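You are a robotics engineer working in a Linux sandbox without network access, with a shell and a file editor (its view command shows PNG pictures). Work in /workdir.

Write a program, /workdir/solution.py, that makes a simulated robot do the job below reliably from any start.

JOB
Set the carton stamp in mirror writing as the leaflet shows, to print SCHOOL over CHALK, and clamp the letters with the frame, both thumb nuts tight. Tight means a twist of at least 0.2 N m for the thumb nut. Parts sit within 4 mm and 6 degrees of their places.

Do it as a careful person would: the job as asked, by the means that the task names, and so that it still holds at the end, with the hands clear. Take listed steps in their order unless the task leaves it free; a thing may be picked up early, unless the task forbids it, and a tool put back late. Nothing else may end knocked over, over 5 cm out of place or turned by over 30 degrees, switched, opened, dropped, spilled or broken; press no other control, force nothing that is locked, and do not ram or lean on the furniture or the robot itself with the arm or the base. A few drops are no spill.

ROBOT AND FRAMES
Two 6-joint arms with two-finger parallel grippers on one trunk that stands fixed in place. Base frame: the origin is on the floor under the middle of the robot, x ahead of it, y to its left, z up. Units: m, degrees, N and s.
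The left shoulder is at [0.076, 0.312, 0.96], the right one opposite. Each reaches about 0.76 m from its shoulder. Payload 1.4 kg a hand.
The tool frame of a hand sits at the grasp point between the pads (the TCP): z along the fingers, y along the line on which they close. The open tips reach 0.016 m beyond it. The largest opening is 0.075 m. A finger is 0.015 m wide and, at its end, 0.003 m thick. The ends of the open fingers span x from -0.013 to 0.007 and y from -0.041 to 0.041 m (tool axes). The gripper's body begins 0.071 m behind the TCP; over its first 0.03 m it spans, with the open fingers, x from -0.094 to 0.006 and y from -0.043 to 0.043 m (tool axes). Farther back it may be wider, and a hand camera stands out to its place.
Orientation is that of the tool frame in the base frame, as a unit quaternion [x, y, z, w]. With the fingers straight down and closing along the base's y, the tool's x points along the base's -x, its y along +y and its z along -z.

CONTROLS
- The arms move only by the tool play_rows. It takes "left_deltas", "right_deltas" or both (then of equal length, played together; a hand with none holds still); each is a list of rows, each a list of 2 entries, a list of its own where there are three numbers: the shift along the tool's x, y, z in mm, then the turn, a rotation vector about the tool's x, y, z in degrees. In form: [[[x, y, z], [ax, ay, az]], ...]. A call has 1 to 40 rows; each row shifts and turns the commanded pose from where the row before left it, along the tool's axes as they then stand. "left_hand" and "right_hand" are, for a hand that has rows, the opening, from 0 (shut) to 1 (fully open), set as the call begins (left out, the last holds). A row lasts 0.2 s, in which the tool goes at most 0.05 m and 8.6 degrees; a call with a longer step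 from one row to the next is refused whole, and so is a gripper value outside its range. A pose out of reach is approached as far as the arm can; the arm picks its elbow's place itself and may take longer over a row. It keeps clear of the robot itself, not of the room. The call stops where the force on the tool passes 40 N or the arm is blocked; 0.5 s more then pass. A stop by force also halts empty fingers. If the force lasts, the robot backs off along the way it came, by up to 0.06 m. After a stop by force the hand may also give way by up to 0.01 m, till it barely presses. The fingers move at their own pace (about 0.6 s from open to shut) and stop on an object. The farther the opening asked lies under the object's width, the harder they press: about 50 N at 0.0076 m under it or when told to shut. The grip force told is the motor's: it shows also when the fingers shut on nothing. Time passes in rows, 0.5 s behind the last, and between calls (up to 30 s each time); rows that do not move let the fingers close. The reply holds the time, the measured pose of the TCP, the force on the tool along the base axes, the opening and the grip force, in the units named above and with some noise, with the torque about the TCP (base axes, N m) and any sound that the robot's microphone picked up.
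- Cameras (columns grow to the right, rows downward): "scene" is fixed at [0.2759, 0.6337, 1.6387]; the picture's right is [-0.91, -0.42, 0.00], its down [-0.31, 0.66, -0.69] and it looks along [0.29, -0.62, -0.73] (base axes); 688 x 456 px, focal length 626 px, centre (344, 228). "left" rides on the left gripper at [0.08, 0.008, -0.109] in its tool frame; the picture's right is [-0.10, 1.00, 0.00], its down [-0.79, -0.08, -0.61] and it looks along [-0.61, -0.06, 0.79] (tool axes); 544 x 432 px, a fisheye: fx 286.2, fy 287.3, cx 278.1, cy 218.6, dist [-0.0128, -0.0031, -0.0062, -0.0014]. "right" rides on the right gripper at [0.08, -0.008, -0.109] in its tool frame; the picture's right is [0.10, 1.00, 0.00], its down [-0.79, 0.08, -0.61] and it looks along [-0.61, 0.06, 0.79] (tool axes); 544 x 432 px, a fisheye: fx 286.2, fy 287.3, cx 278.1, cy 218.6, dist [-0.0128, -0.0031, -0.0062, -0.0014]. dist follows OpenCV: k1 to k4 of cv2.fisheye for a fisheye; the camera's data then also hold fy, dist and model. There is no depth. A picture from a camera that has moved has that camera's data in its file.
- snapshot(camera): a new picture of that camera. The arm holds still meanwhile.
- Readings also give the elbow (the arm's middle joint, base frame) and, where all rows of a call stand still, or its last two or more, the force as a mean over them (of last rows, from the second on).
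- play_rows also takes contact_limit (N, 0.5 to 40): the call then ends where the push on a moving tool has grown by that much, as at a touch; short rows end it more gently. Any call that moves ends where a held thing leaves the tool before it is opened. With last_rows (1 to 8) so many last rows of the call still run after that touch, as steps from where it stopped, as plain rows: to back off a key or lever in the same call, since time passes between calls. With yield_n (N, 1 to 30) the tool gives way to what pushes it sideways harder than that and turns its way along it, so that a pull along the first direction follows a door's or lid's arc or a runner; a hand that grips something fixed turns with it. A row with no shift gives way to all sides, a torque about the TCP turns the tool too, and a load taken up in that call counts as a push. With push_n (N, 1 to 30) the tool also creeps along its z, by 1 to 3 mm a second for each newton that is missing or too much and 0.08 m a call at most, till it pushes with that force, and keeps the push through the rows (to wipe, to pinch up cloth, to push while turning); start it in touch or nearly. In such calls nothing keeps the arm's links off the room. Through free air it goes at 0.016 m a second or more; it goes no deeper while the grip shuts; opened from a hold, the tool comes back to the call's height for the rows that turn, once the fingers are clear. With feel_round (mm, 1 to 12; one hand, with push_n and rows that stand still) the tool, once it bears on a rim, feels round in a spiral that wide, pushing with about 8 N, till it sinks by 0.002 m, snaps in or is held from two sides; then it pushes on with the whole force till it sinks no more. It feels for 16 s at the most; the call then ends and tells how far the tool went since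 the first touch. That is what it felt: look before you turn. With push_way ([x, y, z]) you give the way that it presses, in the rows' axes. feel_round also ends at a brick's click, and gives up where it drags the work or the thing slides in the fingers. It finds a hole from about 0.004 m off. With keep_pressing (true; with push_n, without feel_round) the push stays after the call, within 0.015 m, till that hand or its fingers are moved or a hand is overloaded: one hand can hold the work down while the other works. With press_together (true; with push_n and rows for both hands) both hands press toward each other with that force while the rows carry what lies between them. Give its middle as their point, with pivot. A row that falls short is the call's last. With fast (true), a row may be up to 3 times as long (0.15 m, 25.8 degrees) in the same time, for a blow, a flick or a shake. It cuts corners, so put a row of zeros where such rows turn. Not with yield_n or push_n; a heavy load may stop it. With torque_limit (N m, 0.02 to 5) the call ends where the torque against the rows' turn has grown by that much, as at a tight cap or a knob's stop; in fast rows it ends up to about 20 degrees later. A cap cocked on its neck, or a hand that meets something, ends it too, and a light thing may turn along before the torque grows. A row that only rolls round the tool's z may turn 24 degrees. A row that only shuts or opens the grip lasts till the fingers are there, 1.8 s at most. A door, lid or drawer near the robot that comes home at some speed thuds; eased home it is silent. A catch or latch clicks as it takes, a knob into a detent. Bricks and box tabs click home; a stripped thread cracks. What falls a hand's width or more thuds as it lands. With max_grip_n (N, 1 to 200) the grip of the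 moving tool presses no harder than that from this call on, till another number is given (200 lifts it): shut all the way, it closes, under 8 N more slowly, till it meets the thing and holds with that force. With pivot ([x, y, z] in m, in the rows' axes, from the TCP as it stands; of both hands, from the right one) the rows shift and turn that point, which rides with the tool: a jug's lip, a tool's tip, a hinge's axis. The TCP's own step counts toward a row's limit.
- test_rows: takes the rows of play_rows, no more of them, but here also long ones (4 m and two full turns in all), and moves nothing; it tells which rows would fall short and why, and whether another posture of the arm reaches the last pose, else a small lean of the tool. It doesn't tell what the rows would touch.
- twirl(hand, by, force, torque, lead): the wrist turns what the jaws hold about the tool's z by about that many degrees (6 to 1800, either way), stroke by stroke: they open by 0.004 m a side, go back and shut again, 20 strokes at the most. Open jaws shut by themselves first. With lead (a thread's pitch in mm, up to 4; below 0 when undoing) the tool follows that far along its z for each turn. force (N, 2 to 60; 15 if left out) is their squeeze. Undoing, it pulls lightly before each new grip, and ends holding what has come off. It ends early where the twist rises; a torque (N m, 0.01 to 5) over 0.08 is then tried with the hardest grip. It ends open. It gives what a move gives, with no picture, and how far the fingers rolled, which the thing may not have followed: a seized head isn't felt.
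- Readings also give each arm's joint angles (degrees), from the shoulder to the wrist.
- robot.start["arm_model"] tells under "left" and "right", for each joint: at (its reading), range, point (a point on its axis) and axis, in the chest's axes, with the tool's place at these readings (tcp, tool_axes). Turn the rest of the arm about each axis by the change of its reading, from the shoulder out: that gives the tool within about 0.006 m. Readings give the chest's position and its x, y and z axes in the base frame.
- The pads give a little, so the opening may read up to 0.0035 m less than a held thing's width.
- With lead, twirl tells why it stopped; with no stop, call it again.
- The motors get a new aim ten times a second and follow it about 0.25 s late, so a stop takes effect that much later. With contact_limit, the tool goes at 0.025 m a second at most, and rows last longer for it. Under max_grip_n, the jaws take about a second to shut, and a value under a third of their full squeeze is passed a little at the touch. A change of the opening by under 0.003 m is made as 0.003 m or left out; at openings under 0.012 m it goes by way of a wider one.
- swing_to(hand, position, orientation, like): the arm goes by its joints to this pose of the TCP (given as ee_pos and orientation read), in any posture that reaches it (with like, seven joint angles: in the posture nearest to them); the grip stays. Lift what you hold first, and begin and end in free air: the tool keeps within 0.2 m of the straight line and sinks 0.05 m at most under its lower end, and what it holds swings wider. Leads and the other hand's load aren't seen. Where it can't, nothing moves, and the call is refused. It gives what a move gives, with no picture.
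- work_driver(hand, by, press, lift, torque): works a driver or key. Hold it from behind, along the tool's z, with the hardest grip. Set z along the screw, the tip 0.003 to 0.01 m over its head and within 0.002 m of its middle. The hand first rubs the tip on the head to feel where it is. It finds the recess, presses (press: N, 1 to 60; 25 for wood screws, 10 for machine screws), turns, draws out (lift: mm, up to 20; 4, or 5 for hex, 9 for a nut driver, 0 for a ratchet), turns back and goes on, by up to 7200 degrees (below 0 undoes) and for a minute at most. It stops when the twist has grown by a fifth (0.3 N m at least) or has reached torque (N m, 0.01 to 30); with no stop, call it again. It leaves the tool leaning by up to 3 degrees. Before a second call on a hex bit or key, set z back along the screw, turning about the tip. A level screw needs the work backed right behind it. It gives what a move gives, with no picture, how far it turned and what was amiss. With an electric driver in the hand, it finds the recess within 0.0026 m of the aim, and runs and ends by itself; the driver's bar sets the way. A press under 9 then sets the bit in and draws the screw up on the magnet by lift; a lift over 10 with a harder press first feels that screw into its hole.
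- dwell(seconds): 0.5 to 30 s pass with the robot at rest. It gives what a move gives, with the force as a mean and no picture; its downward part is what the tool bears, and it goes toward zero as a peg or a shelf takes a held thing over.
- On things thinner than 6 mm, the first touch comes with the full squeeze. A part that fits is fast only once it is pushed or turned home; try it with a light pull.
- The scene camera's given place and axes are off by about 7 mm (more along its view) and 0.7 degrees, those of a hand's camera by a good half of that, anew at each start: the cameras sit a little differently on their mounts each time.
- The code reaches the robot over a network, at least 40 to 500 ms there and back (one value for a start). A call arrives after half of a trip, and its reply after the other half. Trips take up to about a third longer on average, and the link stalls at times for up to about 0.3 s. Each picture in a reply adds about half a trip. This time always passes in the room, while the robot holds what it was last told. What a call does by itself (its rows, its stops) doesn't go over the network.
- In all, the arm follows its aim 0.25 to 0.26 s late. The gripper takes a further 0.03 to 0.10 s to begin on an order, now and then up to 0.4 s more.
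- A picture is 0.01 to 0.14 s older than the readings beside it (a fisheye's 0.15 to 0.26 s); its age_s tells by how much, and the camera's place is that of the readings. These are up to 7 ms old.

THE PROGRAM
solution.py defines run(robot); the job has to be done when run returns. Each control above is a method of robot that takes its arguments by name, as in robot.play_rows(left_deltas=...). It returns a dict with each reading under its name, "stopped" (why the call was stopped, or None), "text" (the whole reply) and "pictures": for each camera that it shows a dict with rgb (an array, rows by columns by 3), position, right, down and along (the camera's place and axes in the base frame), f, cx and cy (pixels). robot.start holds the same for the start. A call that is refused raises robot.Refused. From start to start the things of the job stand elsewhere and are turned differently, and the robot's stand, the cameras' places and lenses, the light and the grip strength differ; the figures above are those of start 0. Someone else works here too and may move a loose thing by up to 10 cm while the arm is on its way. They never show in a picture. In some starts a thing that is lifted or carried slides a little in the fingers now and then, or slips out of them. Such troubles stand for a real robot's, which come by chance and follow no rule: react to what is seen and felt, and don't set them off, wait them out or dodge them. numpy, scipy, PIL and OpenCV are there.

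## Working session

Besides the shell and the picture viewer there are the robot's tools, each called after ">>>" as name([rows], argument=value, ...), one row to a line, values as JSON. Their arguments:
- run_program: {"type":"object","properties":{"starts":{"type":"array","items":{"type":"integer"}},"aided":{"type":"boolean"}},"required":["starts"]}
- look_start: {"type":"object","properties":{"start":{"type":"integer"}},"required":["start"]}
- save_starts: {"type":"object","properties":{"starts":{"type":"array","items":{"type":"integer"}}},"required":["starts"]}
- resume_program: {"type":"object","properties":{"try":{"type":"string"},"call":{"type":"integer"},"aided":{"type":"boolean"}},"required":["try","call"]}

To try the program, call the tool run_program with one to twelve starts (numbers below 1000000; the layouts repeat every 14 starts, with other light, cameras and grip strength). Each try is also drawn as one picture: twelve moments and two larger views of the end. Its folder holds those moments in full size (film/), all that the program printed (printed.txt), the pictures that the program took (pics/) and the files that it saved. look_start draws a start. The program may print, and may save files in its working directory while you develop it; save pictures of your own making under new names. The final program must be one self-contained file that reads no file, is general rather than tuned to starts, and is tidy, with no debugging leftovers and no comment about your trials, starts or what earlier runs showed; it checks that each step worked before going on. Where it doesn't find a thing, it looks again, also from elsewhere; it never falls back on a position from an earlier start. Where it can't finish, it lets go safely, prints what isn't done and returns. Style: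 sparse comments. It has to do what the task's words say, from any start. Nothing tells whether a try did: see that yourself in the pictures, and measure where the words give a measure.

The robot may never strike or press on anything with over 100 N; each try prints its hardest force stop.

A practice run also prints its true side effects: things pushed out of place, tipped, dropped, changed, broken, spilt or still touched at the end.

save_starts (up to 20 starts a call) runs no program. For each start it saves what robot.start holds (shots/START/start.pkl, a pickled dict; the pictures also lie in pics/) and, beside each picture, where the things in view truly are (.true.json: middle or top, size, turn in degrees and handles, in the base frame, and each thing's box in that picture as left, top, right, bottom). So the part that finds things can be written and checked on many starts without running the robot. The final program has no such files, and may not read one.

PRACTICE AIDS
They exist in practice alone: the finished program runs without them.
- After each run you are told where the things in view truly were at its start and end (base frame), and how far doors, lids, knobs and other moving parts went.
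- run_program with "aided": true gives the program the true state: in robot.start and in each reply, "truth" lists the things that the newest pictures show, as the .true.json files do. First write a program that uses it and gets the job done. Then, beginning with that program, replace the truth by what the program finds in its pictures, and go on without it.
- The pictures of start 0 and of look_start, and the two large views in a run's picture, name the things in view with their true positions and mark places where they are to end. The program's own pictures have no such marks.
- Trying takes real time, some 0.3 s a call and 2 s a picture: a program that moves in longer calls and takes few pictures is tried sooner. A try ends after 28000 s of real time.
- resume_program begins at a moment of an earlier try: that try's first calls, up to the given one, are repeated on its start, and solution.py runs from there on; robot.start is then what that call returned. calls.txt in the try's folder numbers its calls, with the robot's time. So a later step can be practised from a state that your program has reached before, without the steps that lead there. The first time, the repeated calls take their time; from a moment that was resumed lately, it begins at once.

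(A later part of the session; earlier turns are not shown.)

```bash
cd /workdir && cat src/d_loc.py src/e_arm.py src/f_plan.py
```

```text
# ---------------------------------------------------------------- where the hands truly are

def find_mount(pictures, tool, opening):
    """The camera's pose in the tool frame, from the fingers' silhouette."""
    view = View(dict(pictures[0], rgb=np.max([p['rgb'] for p in pictures], 0)))
    view.pose = inverse(tool) @ view.pose
    fingers = Thing('hand', np.eye(4), hand_shape(opening, hiding=False))
    fit = Fit([Sight(view, [fingers])], view.pose[:3, 3], spread_of(4, 4, 4, 0.3, 0.3, 0.3), search=3000)
    return inverse(fit.motion) @ view.pose, fit.match


class ArmError:
    """Gaussian process for the twist from the read pose of a tool to its true pose."""
    FIXED = np.array([1.0, 1.2, 1.2, 1.8, 1.8, 1.8]) * DEG
    SMOOTH = np.array([0.15, 0.5, 0.5, 0.6, 0.6, 0.4]) * DEG
    PLAY = np.array([0.13, 0.06, 0.06, 0.12, 0.12, 0.12]) * DEG
    SCALE, STAND, FLOOR = 1.0, np.diag([14, 14, 2, 0, 0, 0]) * MM, np.diag([0.4 * MM] * 3 + [0.1 * DEG] * 3)

    def __init__(self, side):
        self.side, self.seen, self.solved = side, [], None

    def kernel(self, qa, Ja, qb, Jb):
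        near = np.exp(-0.5 * (length(qa[:, None] - qb) / self.SCALE) ** 2)[..., None]
        K = np.einsum('aik,abk,bjk->aibj', Ja, self.FIXED ** 2 + near * self.SMOOTH ** 2, Jb, optimize=True)
        return (K + self.STAND[:, None] ** 2).reshape(6 * len(qa), -1)

    def play(self, J):
        return J * self.PLAY ** 2 @ J.T + self.FLOOR ** 2

    def learn(self, read, true, covariance):
        q = solve_arm(self.side, read)[0]
        J = jacobian(self.side, q)
        self.seen = self.seen[-79:] + [(q, J, twist_between(read, true), covariance + self.play(J))]
        q, J, twists, noise = map(np.array, zip(*self.seen))
        K = self.kernel(q, J, q, J)
        for k, block in enumerate(noise):
            K[6 * k:6 * k + 6, 6 * k:6 * k + 6] += block
        self.solved = q, J, np.linalg.inv(K), twists.ravel()

    def predict(self, read):
        q = solve_arm(self.side, read)[0]
        J = jacobian(self.side, q)
        mean, covariance = np.zeros(6), self.kernel(q[None], J[None], q[None], J[None]) + self.play(J)
        if self.solved:
            qs, Js, weights, twists = self.solved
            cross = self.kernel(q[None], J[None], qs, Js)
            mean, covariance = cross @ weights @ twists, covariance - cross @ weights @ cross.T
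        return mean, covariance


def find_hand(view, mount, guess, covariance, landmarks, others, opening):
    """The true tool pose for a picture; leaves the view posed accordingly."""
    view.hand, best = Thing('hand', guess, hand_shape(opening)), None
    for widen, search in ((1, 1500), (1, 6000), (2.5, 9000)):
        tool, spread = guess, np.linalg.cholesky(covariance) * widen
        for step in range(2):
            view.pose, view.hand.pose = tool @ mount, tool
            fit = Fit([Sight(view, landmarks, others)], tool[:3, 3], spread, *((0, (2, 1.5)) if step else (search,)))
            tool = inverse(fit.motion) @ tool
        if best is None or fit.match > best[1].match + 0.02:
            best = tool, fit
        if best[1].match > 0.62:
            break
    view.pose, view.hand.pose = best[0] @ mount, best[0]
    return best


# ---------------------------------------------------------------- moving an arm

OPEN = 0.075
DITHER = np.array([1.1, -1.8, 1.8, -1.3, 1.3, 1.3]) * DEG
FADING = (1 - np.arange(7) / 6) * (-1) ** np.arange(7)
STIFFNESS = np.array([80, 80, 80, 12, 10, 10])  # of the joints, N m per radian
MOST_BIAS = np.repeat([0.02, 4 * DEG], 3)


def row_between(A, B):
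    D = inverse(A) @ B
    return [(D[:3, 3] / MM).tolist(), Rotation.from_matrix(D[:3, :3]).as_rotvec(degrees=True).tolist()]


def line(A, B, step=0.045, angle=8 * DEG):
    twist = twist_between(A, B)
    count = max(1, int(np.ceil(max(length(twist[:3]) / step, length(twist[3:]) / angle))))
    return [nudged(A, twist * (k + 1) / count) for k in range(count)]


def joint_line(side, A, B):
    a, b = solve_arm(side, A)[0], solve_arm(side, B)[0]
    count = int(max(abs(b - a).max() / (8 * DEG), length((B - A)[:3, 3]) / 0.045)) + 1
    return [chain(side, a + (b - a) * k / count)[-1] for k in range(1, count)] + [B]


def within_reach(side, pose, spare=5 * MM):
    inward = unit((arm_base(side) - pose[:3, 3]) * (1, 1, 0))
    for _ in range(60):
        if solve_arm(side, pose)[1] > spare:
            break
        pose = shift(*inward * 2 * MM) @ pose
    return pose


class Arm:
    """Takes true tool poses and plays the commands that should lead to them."""

    def __init__(self, robot, side):
        self.robot, self.side, self.reply = robot, side, robot.start
        self.command, self.bias = self.read, np.zeros(6)
        self.home = hand_pose((0.28, 0.42 * SIDES[side], 1.0), 0)
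        self.mount = inverse(self.read) @ View(robot.start['pictures'][side]).pose
        self.held = self.grip = None
        self.forget()

    def forget(self):
        self.error, self.fix = ArmError(self.side), (self.read, np.zeros(6))

    @property
    def read(self):
        return read_pose(self.reply, self.side)

    @property
    def opening(self):
        return self.reply[self.side + '_grip_width']

    @property
    def twist(self):
        return self.reply[self.side + '_moment'][2]

    def offset(self, read):
        """The model's twist from read to true, plus what the last picture showed beyond it if that was near."""
        near = np.exp(-(length(twist_between(read, self.fix[0]) * [1, 1, 1, 0.2, 0.2, 0.2]) / 0.08) ** 2)
        return self.error.predict(read)[0] + self.fix[1] * near * 0.7

    @property
    def pose(self):
        return nudged(self.read, self.offset(self.read))

    def command_for(self, pose, push=(0, 0, 0), shake=0.0):
        """The command that leads to a pose and bears on from there with a force."""
        read = nudged(pose, -self.offset(nudged(pose, -self.offset(pose))))
        q = solve_arm(self.side, within_reach(self.side, nudged(read, self.bias), 2 * MM))[0]
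        q = q + np.dot(push, jacobian(self.side, q)[:3]) / STIFFNESS + DITHER * shake
        return chain(self.side, np.clip(q, JOINT_LOW, JOINT_HIGH))[-1]

    def saw(self, pose, covariance):
        self.error.learn(self.read, pose, covariance)
        self.fix = self.read, twist_between(self.read, pose) - self.error.predict(self.read)[0]

    def play(self, commands, opening=None, **options):
        """Returns why the arm stopped early, or None."""
        steps = [self.command]
        for command in commands:
            steps += line(steps[-1], command, 0.049, 8.5 * DEG)
        if opening is not None:
            options[self.side + '_hand'] = float(np.clip(opening / OPEN, 0, 1))
        for k in range(0, len(steps) - 1, 40):
            part = steps[k:k + 41]
            try:
                self.reply = self.robot.play_rows(**{self.side + '_deltas': [row_between(*pair) for pair in zip(part, part[1:])]}, **options)
            except self.robot.Refused as refusal:
                return str(refusal)
            stopped = self.reply['stopped'] or ('the pose is out of reach' if 'out of reach' in self.reply['text'] else None)
            self.command = self.read if stopped else part[-1]
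            if stopped:
                return stopped
        return None

    def move(self, poses, shake=True, rest=1, push=(0, 0, 0), jitter=0.0, **options):
        """A fading shake at the end, or a jitter all the way, frees the sticking joints."""
        shakes = [jitter * (-1) ** k for k in range(len(poses), 0, -1)] + list(FADING) * shake + [0] * rest
        poses = list(poses) + [poses[-1]] * len(shakes)
        return self.play([self.command_for(pose, push, amount) for pose, amount in zip(poses, shakes)], **options)

    def settle(self, goal, tolerance=2 * MM, most=np.inf):
        """Goes to a goal in free air and learns what the command is off by; a miss beyond the most means a touch."""
        bias = self.bias
        for leeway in (1.7, 1, 1):
            stopped = self.move(line(self.pose, goal, 0.02))
            if stopped or length((goal - self.pose)[:3, 3]) > most * leeway:
                self.miss = twist_between(self.pose, goal)  # DEV
                self.bias = bias
                return stopped or 'something is in the way'
            lag = twist_between(self.read, self.command) - self.bias
            self.bias = np.clip(self.bias + lag * (0.6 if length(lag[:3]) < 4 * MM else 0.9), -MOST_BIAS, MOST_BIAS)
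            if length(lag[:3]) < tolerance:
                break
        return None

    def shut(self):
        return self.play([self.command] * 3, opening=0)

    def open(self, opening):
        """Lets go, and stops pressing on anything."""
        return self.move([self.pose], shake=False, rest=2, opening=opening)

    def picture(self):
        return self.robot.snapshot(camera=self.side)['pictures'][self.side]


# ---------------------------------------------------------------- planning

def hand_cloud(opening):
    """Points round a hand, with more room the farther they are from its tips."""
    points = []
    for z in (16, 11, 5, -2, -9, -16, -24, -32, -45, -58):
        front, thick = (np.interp(-z, -FINGER[:, 0], FINGER[:, k]) for k in (1, 2))
        room = (16 - z) * 0.05
        points += [(x, s * (opening / MM / 2 + y), z) for x in np.linspace(front - room, min(FINGER_BACK, 21 - z) + room, 3 - int(front / 18))
                   for y in (0, thick + room) for s in (-1, 1)]
    points += itertools.product(np.linspace(-98, 10, 7), np.linspace(-47, 47, 6), [-67])
    points += itertools.product((-100, 14), np.linspace(-66, 66, 7), (-100, -140))
    lens = shift(*CAMERA / MM) @ turn(1, -37.7 * DEG)
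    points += list(apply(lens, list(itertools.product((-14, 14), (-22, -7, 7, 22), (-24, -10, 4)))))
    return np.array(points) * MM


# Leaflet and cloths stand beyond the board: their keep-out blocks, from the holder's middle.
SURROUNDINGS = [solid(box(135, 500, -300, 100), 740, 810), solid(box(-300, 500, -700, -490), 740, 810),
                *(solid(box(150 + 10 * k, 500, 50, 650), 740, 770 + 30 * k) for k in range(10))]


class Ground:
    """Height map of what a hand has to keep clear of; what is clear can be left straight up."""
    CELL, SIZE, MARGINS = 2 * MM, (450, 700), (2, 4, 8, 16)

    def __init__(self, station, things, failures):
        self.failures = failures
        self.corner = station.pose[:2, 3] - np.array(self.SIZE) * self.CELL / 2
        heights = np.full(self.SIZE, TABLE_Z, np.float32)
        solids = [apply(t.pose, s) for t in [station, *things] for s in t.shape.solids] + [apply(station.pose, s) for s in SURROUNDINGS]
        for s in sorted(solids, key=lambda s: s[:, 2].max()):
            cv2.fillConvexPoly(heights, cv2.convexHull(self.cells(s)[:, ::-1].copy()), s[:, 2].max())
        self.heights = {m: cv2.dilate(heights, cv2.getStructuringElement(cv2.MORPH_ELLIPSE, (m + 1, m + 1))) for m in (0, *self.MARGINS)}

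    def cells(self, points):
        return np.clip(np.rint((points[..., :2] - self.corner) / self.CELL).astype(np.int32), 0, np.array(self.SIZE, np.int32) - 1)

    def under(self, points, margin=0):
        cells = self.cells(points)
        return self.heights[margin][cells[..., 0], cells[..., 1]]

    def clearance(self, poses, cloud, margin, floor=TABLE_Z):
        points = cloud @ poses[..., :3, :3].swapaxes(-1, -2) + poses[..., None, :3, 3]
        return (points[..., 2] - np.maximum(self.under(points, margin), floor)).min(-1)

    def toll(self, side, poses):
        """Extra cost for poses like those at which the arm has been stopped."""
        gaps = [(poses - pose)[..., :3, :] * [[2, 2, 2, 25], [2, 2, 2, 25], [2, 2, 2, 0]] for arm, pose in self.failures if arm == side]
        return sum(2 * np.exp(-(gap ** 2).sum((-2, -1))) for gap in gaps)


HOVER = shift(z=0.04)
BLOCK_TOPS = BOARD_Z + 0.031
TRUNK = 0.215


def strain(side, poses, ground=None, opening=None):
    """How awkward tool poses are: 0 is easy, 1 is worth a detour, inf is impossible."""
    cost = np.full(poses.shape[:-2], np.inf)
    across = -SIDES[side] * (poses[..., 1, 3] - 0.1 * poses[..., 1, 2])
    steep = (poses[..., 2, 2] < -0.5) & (across < 0.18)
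    for part in (CAMERA, (-CRANK, 0, -HAND)):
        steep &= abs(poses[..., :2, :3] @ part + poses[..., :2, 3]).max(-1) > TRUNK
    steep[steep] = reachable(side, poses[steep]) & reachable(side, HOVER @ poses[steep], spare=6 * MM, slack=2 * DEG)
    poses = poses[steep]
    q, spare = solve_arm(side, poses)
    price = (0.4 * np.exp(-spare / 0.025) + 0.4 * np.exp(-np.minimum(q - JOINT_LOW, JOINT_HIGH - q).min(-1) / (6 * DEG))
             + 0.25 * (poses[:, 2, 0] + 0.3) ** 2 + 1.5 * poses[:, 2, 1] ** 2)
    if ground:
        price += ground.toll(side, poses)
        tight, cloud = np.ones(len(poses), bool), hand_cloud(opening)
        for margin, toll in ((8, 0.4), (4, 1.5), (2, np.inf)):
            tight[tight] = ground.clearance(poses[tight], cloud, margin) < 0.5 * MM
            price[tight] += toll
    cost[steep] = price
    return cost


STEP = 7.5 * DEG
PINCH = shift(2 * MM, 0, -11.5 * MM)
PLAY = 13 * MM


def grasps(kind):
    """Tool poses in a thing's frame, by way of closing and by angle of approach, and the width for each way.

    The first two ways hold a block off its middle, so that the fingers don't touch its neighbour in the row."""
    if kind == NUT:
        ways = [((0, 0, 9.7), heading, 25.5) for heading in (90, -90)]
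    else:
        ways = [((0, y, 17), heading, 26) for y in (5.5, 0) for heading in (90, -90)] + [((0, 0, 17), heading, 20) for heading in (0, 180)]
    return (np.array([[hand_pose(np.array(point) * MM, heading * DEG, k * STEP) @ PINCH for k in range(48)] for point, heading, _ in ways]),
            [width * MM for *_, width in ways])


def twins(kind, pose):
    """All poses in which a thing is the same."""
    count = 24 if kind == NUT else 2 if kind in (BLANK, UNREAD, FRAME, 'H', 'O') else 1
    return np.array([pose @ turn(2, 2 * np.pi * k / count) for k in range(count)])


def free_spots(station, ground, count=14):
    """Well spread places on the board to set a thing down."""
    grid = apply(station.pose, [(x, y, BOARD_Z) for x in np.arange(-0.16, 0.1, 0.015) for y in np.arange(-0.315, 0.32, 0.015)
                                if abs(y) > 0.14])
    for room in (30, 20, 10):
        ring = np.c_[circle(room * MM, 12), np.zeros(12)]
        free = grid[(ground.under(grid[:, None] + np.vstack([ring, ring / 2]), 16) < BOARD_Z + MM).all(1)]
        if len(free) > 2 * count:
            break
    spots = list(free[np.argsort(np.hypot(free[:, 0], free[:, 1]))[:1]])
    while 0 < len(spots) < count:
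        spots.append(free[np.argmax(length(free[:, None] - spots).min(1) * (0.8 - np.hypot(free[:, 0], free[:, 1])))])
    return spots


def quirks(count):
    """Small departures from a square grasp, and their prices."""
    twists = RNG.uniform(-1, 1, (count, 6)) * (4 * MM, 0, 2 * MM, 20 * DEG, 4 * DEG, 20 * DEG) - (0, 0, 2 * MM, 0, 0, 0)
    twists[:, 3::2] *= RNG.uniform(0.2, 1, (count, 1))
    return (np.array([motion(twist, -PINCH[:3, 3]) for twist in twists]),
            0.3 + (length(twists[:, 3::2]) / (20 * DEG)) ** 2 + 0.2 * (length(twists[:, :3]) / (5 * MM)) ** 2)


Step = collections.namedtuple('Step', 'side start grasp hold width target last cost')


def plan(thing, goals, prices, station, ground, direct=True):
    """The first transfer on the best way to one of the goals; a tipped thing may have to be laid down again first."""
    steps = [plan_by([np.eye(4)], thing, goals, prices, station, ground, direct)]
    if steps[0].cost > 3 and tilt_of(thing.pose) > 45 * DEG:
        rests = [turn(0, s * np.pi / 2) for s in (-1, 1)]
        if thing.kind != NUT and tilt_of(thing.pose) < 135 * DEG:
            rests = [max(rests + [turn(1, s * ON_END) for s in (-1, 1)], key=lambda rest: rest[2, :3] @ thing.pose[2, :3])]
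        rests = [shift(*-t.centre[:2], -t.lowest) @ t.pose for t in (Thing(thing.kind, rest) for rest in rests)]
        steps.append(plan_by([np.eye(4)] + rests, thing, goals, prices, station, ground, direct))
    return steps[-1] if np.isfinite(steps[-1].cost) else None


def plan_by(rests, thing, goals, prices, station, ground, direct):
    """Where one grasp won't do, the thing is set down on the board in one of the rests and taken anew."""
    holds, widths = grasps(thing.kind)

    def costs(poses, ground, quirk=np.eye(4)):
        return np.stack([np.stack([strain(side, poses[..., None, :, :] @ way @ quirk, ground, width + PLAY)
                                   for way, width in zip(holds, widths)], -2) for side in SIDES], -3)

    def best(table):
        return np.unravel_index(np.argmin(table), table.shape)

    starts = twins(thing.kind, thing.pose)
    here, quirk = costs(starts, ground), np.eye(4)
    final = costs(goals, None) + np.reshape(prices, (-1, 1, 1, 1))
    final[:, :, 2:] = final[..., 6:] = np.inf
    finish, relay = final.min(0), np.full(here.shape[1:], np.inf)
    spots = [] if direct and (here + finish).min() < 1.2 else free_spots(station, ground)
    if spots:
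        nodes = np.array([shift(*spot) @ turn(2, yaw) @ rest for spot in spots for yaw in np.arange(0, 360, 20) * DEG for rest in rests])
        there, leans = costs(nodes, ground), np.arange(-3, 4)
        put = np.array([np.roll(there, -k, -1) + 0.15 * k ** 2 for k in leans])
        for _ in range(3):
            onward = put + 1 + (there + np.minimum(finish, relay)).min((1, 2, 3))[:, None, None, None]
            relay = onward.min((0, 1))
    finish = finish if direct else finish + np.inf
    total = here + np.minimum(finish, relay)
    if spots and total.min() > np.min(relay, where=np.isfinite(relay), initial=9) + 1.5:
        options, tolls = quirks(600 // len(starts[::2]))
        odd = costs(starts[::2], ground, options[:, None, None]) + relay + tolls[:, None, None, None, None]
        if odd.min() < total.min():
            k = best(odd)[0]
            starts, total, quirk, finish = starts[::2], odd[k], options[k], finish + np.inf
    start, arm, way, angle = best(total)
    grasp, last = holds[way, angle] @ quirk, finish[arm, way, angle] <= relay[arm, way, angle]
    if last:
        target = goals[np.argmin(final[:, arm, way, angle])]
    else:
        lean, node = best(onward[..., arm, way, angle])
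        target = nodes[node] @ holds[way, (angle + leans[lean]) % 48] @ inverse(holds[way, angle])
    return Step(list(SIDES)[arm], starts[start], grasp, holds[way, angle], widths[way], target, last, total.min())


def route(side, start, goal, ground, cloud):
    """Up, across at the lowest safe height, and down."""
    for height in np.arange(min(start[2, 3], goal[2, 3]), 1.05, 0.01):
        a, b = (within_reach(side, shift(z=max(0, height - T[2, 3])) @ T) for T in (start, goal))
        across = joint_line(side, a, b)
        if ground.clearance(np.array(line(a, across[0], 0.01) + [T for pair in zip(across, across[1:]) for T in line(*pair, 0.015)]),
                            cloud, 16, BLOCK_TOPS).min() > 20 * MM:
            break
    return line(start, a, 0.025) + [a] + across + [b] + line(b, goal, 0.025)


GAZES = np.array([hand_pose((0, 0, 0), heading * DEG, pitch * DEG) for heading in range(-120, 121, 15) for pitch in range(0, 46, 5)])


def viewpoint(point, stand_off, tolls, views, station, ground):
    """An arm and a tool pose that show the point and the holder, from another side than the earlier views."""
    poses = shift(*point) @ GAZES @ shift(z=-stand_off)
    eyes = poses[:, :3, :3] @ CAMERA + poses[:, :3, 3]
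    ring = (point + np.c_[circle(0.016, 6), np.zeros(6)])[:, None]
    lines = ring + (eyes[:, None, None] - ring) * np.linspace(0.05, 0.6, 15)[:, None]
    gaze = unit(point - eyes)
    cost = 2 * (lines[..., 2] < ground.under(lines)).any(-1).mean(-1) + 0.5 * length(gaze - unit(apply(station.pose, RIM_Z * UP) - eyes)) ** 2
    cost += sum(1.5 * np.exp(-(length(gaze - unit(point - view.pose[:3, 3])) / 0.5) ** 2) for view in views)
    cost[ground.clearance(poses, hand_cloud(OPEN), 16, BLOCK_TOPS) < 18 * MM] = np.inf
    costs = {side: cost + toll + strain(side, poses) + ground.toll(side, poses) for side, toll in tolls.items()}
    side = min(costs, key=lambda side: costs[side].min())
    return (side, poses[np.argmin(costs[side])]) if np.isfinite(costs[side].min()) else None


EAR_WIDTH, NUT_WIDTH, NUT_OPENING = 0.04, 0.0255, 0.046


def plan_frame(frame, seat, ground):
    """The frame is taken by an ear; the hand rolls a little where it can't reach upright."""
    holds = np.array([hand_pose((0, -0.086, z * MM), np.pi / 2, pitch * DEG) @ PINCH for z in (4, 6.5) for pitch in range(-10, 46, 5)])
    rolls = np.arange(13)
    targets = np.array([seat @ turn(1, -roll * DEG) @ turn(2, end) for roll in rolls for end in (0, np.pi)])
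    steps = []
    for side, start, roll in itertools.product(SIDES, twins(FRAME, frame.pose), range(-12, 13, 3)):
        takes = motion(np.array([0, 0, 0, 0, roll * DEG, 0]), frame.shape.centre) @ holds
        there = strain(side, targets[:, None] @ holds) + np.repeat(rolls / 5, 2)[:, None] ** 2 + np.repeat([0, 0.3], len(holds) // 2)
        costs = there + strain(side, start @ takes, ground, EAR_WIDTH + 2 * PLAY) + abs(roll)
        target, hold = np.unravel_index(np.argmin(costs), costs.shape)
        steps.append(Step(side, start, takes[hold], holds[hold], EAR_WIDTH, targets[target], True, costs.min()))
    step = min(steps, key=lambda step: step.cost)
    return step if np.isfinite(step.cost) else None


def plan_strokes(point, ground):
    """An arm, and the tool poses in which it circles the point clockwise, leaning so that it reaches, its tips at that height."""
    options = []
    for side, pitch in itertools.product(SIDES, range(15, 51, 5)):
        poses = np.array([hand_pose(point, heading * DEG, pitch * DEG) @ PINCH for heading in range(136, -137, -8)])
        poses[:, 2, 3] += point[2] - apply(poses[0], hand_cloud(0))[:, 2].min()
        costs = np.minimum(strain(side, poses, ground, NUT_OPENING), 1e3)
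        for count in range(6, 17):
            means = np.convolve(costs, np.ones(count) / count, 'valid')
            options.append((means.min() - 0.06 * count, side, poses[np.argmin(means):][:count]))
    cost, side, arc = min(options, key=lambda option: option[0])
    return (side, arc) if cost < 10 else None
```

```bash
cd /workdir && cat src/g_find.py src/h_bench.py
```

```text
# ---------------------------------------------------------------- finding things

def edge_scores(view, shape, poses, offsets, count=70):
    """How close the edges of a shape lie to those of the picture, for each pose and offset: sum of hits, and samples."""
    rows = shape.edges[RNG.permutation(len(shape.edges))[:2 * count]]
    back = poses[:, :3, :3].swapaxes(1, 2)
    points, first, second = rows[:, :3] @ back + poses[:, None, :3, 3], rows[:, 3:6] @ back, rows[:, 6:9] @ back
    toward = view.pose[:3, 3] - points
    a, b = (first * toward).sum(-1), (second * toward).sum(-1)
    shown = (a * b < 0) & (rows[:, 11] == 0) | (np.minimum(a, b) > 0) & (rows[:, 10] >= 0)
    shown &= view.inside(view.project(points))
    owner, points, tangents = np.nonzero(shown)[0], points[shown], np.cross(first[shown], second[shown])
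    pixels, middle = view.project(points), poses[:, :3, 3].mean(0)
    normals = (view.project(points + tangents * 1e-4) - pixels)[:, ::-1] * (1, -1)
    moves = view.project(middle + offsets) - view.project(middle)
    total = np.zeros((len(poses), len(offsets)))
    for part in (slice(k, k + 1000) for k in range(0, len(owner), 1000)):
        gaps = view.gap_at(np.float32(pixels[part, None]) + np.float32(moves), normals[part, None])
        owners, starts = np.unique(owner[part], return_index=True)
        total[owners] += np.add.reduceat(1 / (1 + (gaps / 1.8) ** 2), starts)
    return total, np.bincount(owner, minlength=len(poses))[:, None]


PLATE_GRID = np.stack(np.meshgrid(np.arange(-11.5, 11.6, 0.5), np.arange(-8.75, 8.8, 0.5), [30], indexing='ij'), -1).reshape(47, 36, 3) * MM


def standard(a):
    a = a - a.mean((-2, -1), keepdims=True)
    return a / (np.sqrt((a * a).sum((-2, -1), keepdims=True)) + 1e-9)


def stencil(glyph):
    canvas = np.zeros((47 * 4, 36 * 4), np.float32)
    cv2.fillPoly(canvas, [np.int32((np.array(outline) * 8 + (71.5, 93.5)) * 16) for outline in glyph], 1, shift=4)
    return cv2.GaussianBlur(cv2.resize(canvas, (36, 47), interpolation=cv2.INTER_AREA), (0, 0), 1.3)


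STENCILS = np.array([[stencil(glyph), stencil(glyph)[::-1, ::-1]] for glyph in GLYPHS.values()])


def read_glyph(views, thing, others):
    """How well each letter, as it stands and turned round, agrees with what the block's plate shows."""
    agreement, total = np.zeros(STENCILS.shape[:2]), 1e-9
    for view in views:
        toward = apply(inverse(thing.pose), view.pose[:3, 3]) - PLATE_GRID[23, 18]
        facing = unit(toward)[2]
        if facing > 0.3 and view.visible(apply(thing.pose, PLATE_GRID[6::17, 5::13].reshape(-1, 3)), others).all():
            plates = [apply(thing.pose, PLATE_GRID + (x, y, 0)) for x in (-MM, 0, MM) for y in (-MM, 0, MM)]
            colours = view.sample(view.project(np.array(plates)))
            ink = standard(0.5 * colours[..., 2] - colours[..., 0] - 0.5 * colours[..., 1])
            relief = np.max([ndimage.shift(STENCILS, (0, 0, *toward[:2] / toward[2] * wall), order=1) for wall in (-1.5, 0, 1.5)], 0)
            weight = (facing / length(toward)) ** 4
            agreement, total = agreement + weight * np.einsum('sij,gtij->sgt', ink, standard(relief)).max(0), total + weight
    return agreement / total


def refit(views, thing, others, spread, pivot=None, search=800):
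    """Corrects a thing's pose, and notes how well it then matches."""
    pivot = thing.centre if pivot is None else pivot
    for stage in ((search, (4, 3, 2, 1.5) if search else (2.5, 2, 1.5)), (0, (2, 1.5))):
        fit = Fit([Sight(view, [thing], others) for view in views], pivot, spread, *stage)
        thing.pose = fit.motion @ thing.pose
    thing.match, thing.evidence, thing.shown = fit.match, (fit.hits - 0.4).sum(), len(fit.hits)
    return thing


def lettered(views, block, others):
    """The block with its letter, if that can be read."""
    for least in (0.68, 0.79):
        agreement = read_glyph(views, block, others)
        if agreement.max() < least:
            return None
        letter, turned = np.unravel_index(np.argmax(agreement), agreement.shape)
        block = Thing(list(GLYPHS)[letter], block.pose @ turn(2, np.pi * turned))
        refit(views, block, others, spread_of(0.5, 0.5, 0.3, 0.5, 0.5, 1), search=0)
    return block


def misread(views, thing, others):
    """Whether the pictures show another letter on the block, or its letter turned round."""
    if thing.kind not in GLYPHS:
        letter = thing.kind == BLANK and lettered(views, thing, others)
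        return bool(letter) and plain(letter)
    agreement = read_glyph(views, thing, others)
    own = agreement[list(GLYPHS).index(thing.kind), 0]
    return 0 < own < 0.6 or own < agreement.max() - 0.015


def lying(rest, turns):
    return np.array([turn(2, yaw) @ rest for yaw in np.arange(0, turns, 10) * DEG])


SIDE, OVER = turn(0, np.pi / 2), turn(0, np.pi)
ANYHOW = np.array([rigid(R, (0, 0, 0)) for R in Rotation.random(1200, 1).as_matrix()])
# Kind, orientations, and whether it then lies flat.
UPRIGHT = [('letter', lying(np.eye(4), 180), True), (BLANK, lying(np.eye(4), 180), True), (NUT, lying(np.eye(4), 1), True),
           (NUT, lying(OVER, 1), True)]
TIPPED = [(NUT, lying(SIDE, 360), True), (NUT, ANYHOW[:250], False), (BLANK, lying(SIDE, 360), True),
          (BLANK, lying(turn(1, ON_END), 360), True), (BLANK, lying(OVER, 180), True), ('letter', ANYHOW, False), (BLANK, ANYHOW, False)]
# A block is nearly a cube, so one fit stands for a dozen.
ALIKE = [shift(z=0.0128) @ turn(0, a * DEG) @ turn(1, b * DEG) @ turn(2, c * DEG) @ shift(z=-0.0128)
         for a, b in ((0, 0), (90, 0), (180, 0), (270, 0), (0, 90), (0, 270)) for c in (0, 90)]
OFFSETS = np.array([(x, y, 0) for x in np.arange(-17.5, 18, 2.5) for y in np.arange(-17.5, 18, 2.5) if np.hypot(x, y) < 18.5]) * MM


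def candidates(views, seed, levels, ways, others):
    """The best fitting things for each way of lying near the seed."""
    for (kind, turns, flat), level in itertools.product(ways, levels):
        shape, poses = SHAPES[kind], turns.copy()
        poses[:, :2, 3] = seed[:2] - (turns[:, :3, :3] @ shape.centre)[:, :2]
        poses[:, 2, 3] = level - (turns[:, 2, :3] @ shape.corners.T).min(1)
        scores = [edge_scores(view, shape, poses, OFFSETS, 70 if flat else 40) for view in views[:3]]
        scores = sum(total for total, _ in scores) / (sum(count for _, count in scores) + 10)
        for k in np.argsort(-scores.max(1))[:2 if flat else 3]:
            thing = Thing(kind, shift(*OFFSETS[np.argmax(scores[k])]) @ poses[k])
            yield refit(views, thing, others, spread_of(2, 2, 0.4, 0.5, 0.5, 5) if flat else spread_of(2, 2, 2, 8, 8, 8), search=0 if flat else 600)


def identify(views, seed, levels, others, anyhow):
    """The thing that explains the pictures best near the seed."""
    def best(things):
        return max(things, key=lambda thing: thing.evidence)

    def first_read(things):
        blocks = sorted((t for t in things if t.kind == 'letter' and t.match > 0.3), key=lambda t: -t.evidence)
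        return next((t for t in (lettered(views, block, others) for block in blocks[:3]) if t and t.match > 0.4), None)

    found = list(candidates(views, seed, levels, UPRIGHT, others))
    letter = first_read(found)
    if not anyhow or letter and letter.match > 0.6:
        return letter or best(found)
    found += candidates(views, seed, levels, TIPPED, others)
    block = best(t for t in found if t.kind != NUT)
    found += [refit(views, Thing(kind, block.pose @ change), others, spread_of(2, 2, 2, 4, 4, 4), search=400)
              for change in ALIKE for kind in (BLANK, 'letter')]
    return first_read(found) or best(found)


def aligned(view, thing, others):
    """The view with the small error of its place taken up, so that it shows the thing where it is said to be."""
    seen, view = refit([view], Thing(thing.kind, thing.pose), others, spread_of(2.5, 2.5, 0, 0, 0, 0)), copy.copy(view)
    view.pose = thing.pose @ inverse(seen.pose) @ view.pose
    return view


def plain(thing):
    """Whether a find is beyond doubt."""
    return thing.match > 0.5 if thing.kind in GLYPHS else thing.kind == NUT and thing.match > 0.66


class Clutter:
    """Where on the table the pictures show edges of many directions that no known thing accounts for."""
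    CELL, LOW, SIZE, LEVEL = 0.004, np.array([-0.236, -0.48]), np.array([94, 240]), BOARD_Z + 0.012

    def __init__(self, views, station, known):
        cells = np.moveaxis(np.indices(self.SIZE), 0, -1).reshape(-1, 2)
        self.places = apply(station.pose, np.c_[self.LOW + cells * self.CELL, np.full(len(cells), self.LEVEL)])
        self.untried, self.votes = np.ones(len(cells), bool), []
        for view in views:
            eye, away = view.pose[:3, 3], length(self.places - view.pose[:3, 3])
            weight = (away < 0.36) * view.visible(self.places, known, -2 * MM) / away ** 2
            pixels = np.argwhere(view.gaps.min(0) == 0)
            rays = view.rays(pixels[:, ::-1])
            reach = (self.LEVEL - eye[2]) / np.minimum(rays[:, 2], -0.01)
            points = eye + rays * reach[:, None]
            cell = np.rint((apply(inverse(station.pose), points)[:, :2] - self.LOW) / self.CELL).astype(int)
            keep = (cell >= 0).all(1) & (cell < self.SIZE).all(1) & (reach < 0.38)
            keep[keep] = view.visible(points[keep], known, -3 * MM)
            v, u = pixels[keep].T
            mass = np.minimum(view.steepness[v, u] / 300, 1) ** 2 * reach[keep] / view.focal[0] / MM
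            self.votes.append([view, weight, points[keep], cell[keep] @ (self.SIZE[1], 1), mass, np.exp(2j * np.pi * view.ways[v, u] / view.BINS)])

    def explain(self, thing):
        self.untried &= length((self.places - thing.centre)[:, :2]) > 0.02
        for view, _, points, _, mass, _ in self.votes:
            eye = view.pose[:3, 3]
            mass *= view.visible(points + (points - eye) * 0.2, [thing], -3 * MM)

    def hottest(self):
        total = weights = 0
        for _, weight, _, cell, mass, phase in self.votes:
            sums = [cv2.GaussianBlur(np.bincount(cell, mass * part, len(weight)).reshape(self.SIZE) * 1.0, (0, 0), 2.8).ravel()
                    for part in (1, phase.real, phase.imag)]
            total, weights = total + weight * np.sqrt(np.maximum(sums[0] - np.hypot(*sums[1:]), 0)), weights + weight
        self.heat = total / (weights + 3) * self.untried
        k = np.argmax(self.heat)
        self.untried &= length(self.places - self.places[k]) > 0.016
        return self.places[k], self.heat[k]


def views_of(point, views, others, count=4):
    near = sorted(views, key=lambda view: length(view.pose[:3, 3] - point))
    return [view for view in near if length(view.pose[:3, 3] - point) < 0.42 and view.visible(point[None] + 0.01 * UP, others)[0]][:count]


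def scan(view, kind, low, high, yaws, others, spread):
    """The best match for a large thing that lies flat somewhere between two corners."""
    found = []
    for x, y in itertools.product(*(np.arange(a, b + 0.02, 0.025) for a, b in zip(low[:2], high))):
        poses = np.array([shift(x, y, low[2]) @ turn(2, yaw) for yaw in yaws])
        total, count = edge_scores(view, SHAPES[kind], poses, OFFSETS[::3], 150)
        scores = total / (count + 30)
        k, j = np.unravel_index(np.argmax(scores), scores.shape)
        found.append((scores[k, j], shift(*OFFSETS[3 * j]) @ poses[k]))
    found.sort(key=lambda f: -f[0])
    return max((refit([view], Thing(kind, pose), others, spread, search=1500) for _, pose in found[:8]), key=lambda thing: thing.evidence)


# ---------------------------------------------------------------- keeping track of things

ROWS = [(ROW_X, ['S', 'C', 'H', 'O', 'O', 'L']), (-ROW_X, ['C', 'H', 'A', 'L', 'K', BLANK])]
PARTS = collections.Counter([kind for _, row in ROWS for kind in row] + [NUT, NUT])
SURVEY = [(0.035, 0.17), (0.09, 0.04), (0.025, 0.33), (-0.135, 0.33), (-0.115, 0.17)]
ON_RESTS = shift(-0.135, 0, REST_Z)


class Mishap(Exception):
    """A step went wrong; it may be tried again."""


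class Bench:
    """Moves the hands' cameras about, and knows where things are."""

    def __init__(self, robot):
        self.robot, self.arms = robot, {side: Arm(robot, side) for side in SIDES}
        self.station = self.frame = self.busy = self.aim = None
        self.things, self.done, self.losses, self.empties, self.failures = [], [], [], [], []

    @property
    def loose(self):
        return [t for t in self.things if t not in self.done and t is not self.frame]

    def others(self, *without):
        return [t for t in (self.station, *self.things) if t not in without]

    def ground(self, *without):
        return Ground(self.station, [t for t in self.things if t not in without], self.failures)

    def check(self, arm, stopped):
        if stopped:
            self.note('miss', getattr(arm, 'miss', None), arm.bias)  # DEV
            self.failures += [self.aim] if self.aim else []
            raise Mishap(f'the {arm.side} arm stopped: {stopped}')

    def travel(self, arm, goal, opening=None):
        if self.busy not in (arm, None):
            self.park()
        self.busy, self.aim = arm, (arm.side, goal)
        cloud = hand_cloud(max(arm.opening, opening or 0))
        if arm.held:
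            cloud = np.vstack([cloud, apply(arm.grip, arm.held.shape.corners)])
        path = route(arm.side, arm.pose, within_reach(arm.side, goal), self.ground(arm.held), cloud)
        self.check(arm, arm.move(path, shake=False, rest=2, opening=opening))
        self.stat('travel', twist_between(path[-1], arm.pose))  # DEV

    def hover(self, arm, goal, opening=None):
        self.travel(arm, goal, opening)
        self.check(arm, arm.settle(within_reach(arm.side, goal), 6 * MM))

    def park(self):
        if self.busy:
            self.travel(self.busy, self.busy.home)
        self.busy = None

    def look(self, arm, picture=None):
        """Takes a picture and finds the hand's true pose from it."""
        view = View(picture or arm.picture())
        if arm.held:
            arm.held.pose = arm.pose @ arm.grip
        marks = [t for t in self.others(arm.held) if t in (self.station, self.frame)]
        pose, fit = find_hand(view, arm.mount, arm.pose, arm.error.predict(arm.read)[1], marks, self.others(*marks), arm.opening)
        view.match = fit.match
        if fit.match > 0.4:
            arm.saw(pose, fit.covariance * 4)
        view.hand.pose = pose if fit.match > 0.4 else arm.pose
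        view.pose = view.hand.pose @ arm.mount
        return view

    def face(self, point, stand_off, views=(), sides=SIDES):
        """Brings a camera to bear on the point; returns its arm, or None."""
        tolls = {side: 0.5 * (self.arms[side] is not self.busy) for side in sides}
        choice = viewpoint(point, stand_off, tolls, views, self.station, self.ground())
        if choice:
            self.travel(self.arms[choice[0]], choice[1], OPEN)
            return self.busy
        return None

    def close_ups(self, point, count, stand_off=0.08):
        views = []
        for _ in range(count):
            arm = self.face(point, stand_off, views) or self.face(point, stand_off + 0.06, views)
            if arm:
                views.append(self.look(arm))
        return views

    def find_station(self):
        """Finds the holder in the scene camera; the arms make way, to one side and another if need be."""
        best = Thing('station', np.eye(4))
        for x, y in ((0, 0), (-0.06, 0.1), (0.02, -0.24), (0, 0)):
            for side, arm in self.arms.items():
                self.check(arm, arm.move(joint_line(side, arm.pose, shift(x, y * SIDES[side]) @ arm.home), shake=False, rest=2))
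            if best.match < 0.6:
                view = View(self.robot.snapshot(camera='scene')['pictures']['scene'])
                seen = scan(view, 'station', (0.4, -0.3, 0), (0.75, 0.25), np.arange(-15, 16, 3) * DEG, [], spread_of(5, 5, 5, 0.5, 0.5, 2))
                self.note('station', seen.match)  # DEV
                best = max(best, seen, key=lambda thing: thing.match)
            if best.match >= 0.6 and x == 0:
                break
        if best.match < 0.42:
            raise Mishap('the holder is not to be seen')
        self.station = Thing('station', shift(*best.pose[:2, 3]) @ turn(2, yaw_of(best.pose)))
        self.frame = Thing(FRAME, self.station.pose @ ON_RESTS)
        self.things = [self.frame]

    def find_frame(self):
        """Looks for the frame round about where it was last seen."""
        frame, middle = self.frame, self.frame.centre
        self.things = [t for t in self.things if t is not frame]
        views = self.close_ups(middle, 3, 0.14)
        others, spread = self.others(), spread_of(6, 6, 8, 5, 5, 5)
        found = [refit(views, Thing(FRAME, frame.pose), others, spread, search=5000)]
        for view, level in itertools.product(views[:2], (REST_Z, BOARD_Z, RIM_Z + 0.012)):
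            if max(thing.match for thing in found) < 0.55:
                seen = scan(view, FRAME, (*middle[:2] - 0.11, level), middle[:2] + 0.11, np.arange(0, 180, 6) * DEG, others, spread)
                found.append(refit(views, seen, others, spread, search=3000))
        seen = max(found, key=lambda thing: thing.evidence)
        self.note('frame', seen)  # DEV
        if seen.match < 0.42:
            raise Mishap('the frame is not to be found')
        frame.pose = seen.pose
        self.things.append(frame)

    def tour(self, earlier=()):
        """Brings each camera over its half of the board, place by place."""
        for side, (x, y) in itertools.product(SIDES, SURVEY):
            point = apply(self.station.pose, (x, y * SIDES[side], BOARD_Z + 0.012))
            arm = self.face(point, 0.15, views_of(point, earlier, [], 1), [side])
            if arm:
                yield arm

    def calibrate(self):
        """Finds the cameras' mounts and the arms' errors from a first tour; returns its views."""
        shots = [(arm, arm.picture(), arm.reply) for arm in self.tour()]
        latest = {arm: arm.reply for arm in self.arms.values()}
        for arm in latest:
            pictures, replies = zip(*[shot[1:] for shot in shots if shot[0] is arm])
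            arm.mount, match = find_mount(pictures, read_pose(replies[0], arm.side), replies[0][arm.side + '_grip_width'])
            self.note('mount', arm.side, match)  # DEV
        for last in (False, True):
            views, drifts = [], []
            for arm in latest:
                arm.forget()
            for arm, picture, arm.reply in shots:
                views.append(self.look(arm, picture))
                drifts.append(twist_between(arm.read, arm.pose)[:2])
            self.note('drift', np.mean(drifts, 0) * 1e3, *[v.match for v in views])  # DEV
            if not last:
                for thing in self.others():
                    thing.pose = shift(*-np.mean(drifts, 0)) @ thing.pose
        for arm, reply in latest.items():
            arm.reply = reply
        return views

    def levels(self, point):
        """The heights on which a thing near the point may lie."""
        heights, counts = np.unique(self.ground(*self.loose).under(point + OFFSETS), return_counts=True)
        return heights[counts > 0.1 * len(OFFSETS)]

    def add(self, thing):
        """Notes a thing, instead of any loose one that was noted in its place."""
        if any(length(t.centre - thing.centre) < 0.014 for t in self.done):
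            return False
        if any(t.kind == thing.kind and length(t.centre - thing.centre) < 0.006 for t in self.loose):
            return True
        self.things = [t for t in self.things if t not in self.loose or length(t.centre - thing.centre) > 0.018] + [thing]
        self.note('found', thing)  # DEV
        return True

    def discover(self, views, faintest, near=None, radius=0.13, credible=plain):
        """Notes the things that are plain to see; returns the places in doubt with their odds."""
        clutter, doubts = Clutter(views, self.station, self.others()), []
        if near is not None:
            clutter.untried &= length((clutter.places - near)[:, :2]) < radius
        while True:
            seed, heat = clutter.hottest()
            if heat < faintest:
                return sorted(doubts, key=lambda doubt: -doubt[0])
            showing = views_of(seed, views, self.others())
            if showing:
                thing = identify(showing, seed, self.levels(seed), self.others(), False)
                if credible(thing) and self.add(thing):
                    clutter.explain(thing)
                else:
                    doubts.append((heat + thing.match - 0.5 * sum(length(place - seed) < 0.027 for place in self.empties), seed))

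    def inspect(self, seed, views=None):
        """Looks closely at a place for a thing that lies in any way."""
        views = views or self.close_ups(seed, 3)
        if not views:
            return False
        levels, others = self.levels(seed), self.others()
        thing = identify(views, seed, levels, others, True)
        if 0.35 < thing.match < 0.62:
            self.note('inspect0', thing)  # DEV
            thing = identify([aligned(view, thing, others) for view in views], thing.centre, levels, others, True)
        self.note('inspect', thing)  # DEV
        if thing.kind in (BLANK, 'letter') and tilt_of(thing.pose) > 40 * DEG:
            thing.kind = UNREAD
        return (thing.kind in GLYPHS or thing.match > 0.55 and thing.evidence > 30) and self.add(thing)

    def lacking(self):
        kinds = collections.Counter(t.kind for t in self.things)
        lack = PARTS - kinds
        return lack[NUT] + max(0, sum(lack.values()) - lack[NUT] - kinds[UNREAD])

    def survey(self, views):
        """Finds all loose things anew."""
        self.things = [t for t in self.things if t not in self.loose]
        if self.frame not in self.done and refit(views, self.frame, self.others(self.frame), spread_of(1, 1, 1, 0.3, 0.3, 1), search=0).match < 0.35:
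            self.find_frame()
        tried = []
        for odds, seed in self.discover(views, 0.55):
            if len(tried) == 10 or odds < 1.65 and not self.lacking():
                break
            if all(length((place - seed)[:2]) > 0.027 for place in tried + [t.centre for t in self.loose]):
                tried.append(seed)
                self.note('doubt', odds)  # DEV
                if not self.inspect(seed):
                    self.empties.append(seed)

    def comb(self, middle, radius, views):
        """Searches the tops of the holder and the frame, where clutter tells nothing."""
        grid = list(itertools.product(np.linspace(-0.04, 0.04, 4), np.linspace(-0.108, 0.108, 9), [0.016]))
        places = np.vstack([apply(top, grid) for top in (self.station.pose @ shift(z=RIM_Z), self.station.pose @ ON_RESTS)])
        for place in sorted(places, key=lambda place: length(place - middle)):
            if self.lacking() and length((place - middle)[:2]) < radius:
                self.inspect(place, views)

    def search(self, everywhere=False):
        """Looks for what is lacking: where it was lost, then over the board, and at last all over holder and frame."""
        for loss in self.losses[::-1]:
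            if self.lacking():
                place = loss * (1, 1, 0) + (self.levels(loss).max() + 0.012) * UP
                views = self.close_ups(place, 3)
                self.inspect(place, views)
                for _, seed in self.discover(views, 0.7, place)[:2]:
                    if self.lacking():
                        self.inspect(seed)
                self.comb(place, 0.055, views)
        self.losses, views = [], []
        for _ in range(2):
            if self.lacking():
                views = [self.look(arm) for arm in self.tour(views)]
                self.survey(views)
        for middle in apply(self.station.pose, [(RIM_Z + 0.016) * UP, ON_RESTS[:3, 3] + 0.016 * UP]):
            if everywhere and self.lacking():
                self.comb(middle, 0.116, self.close_ups(middle, 3, 0.1))
```

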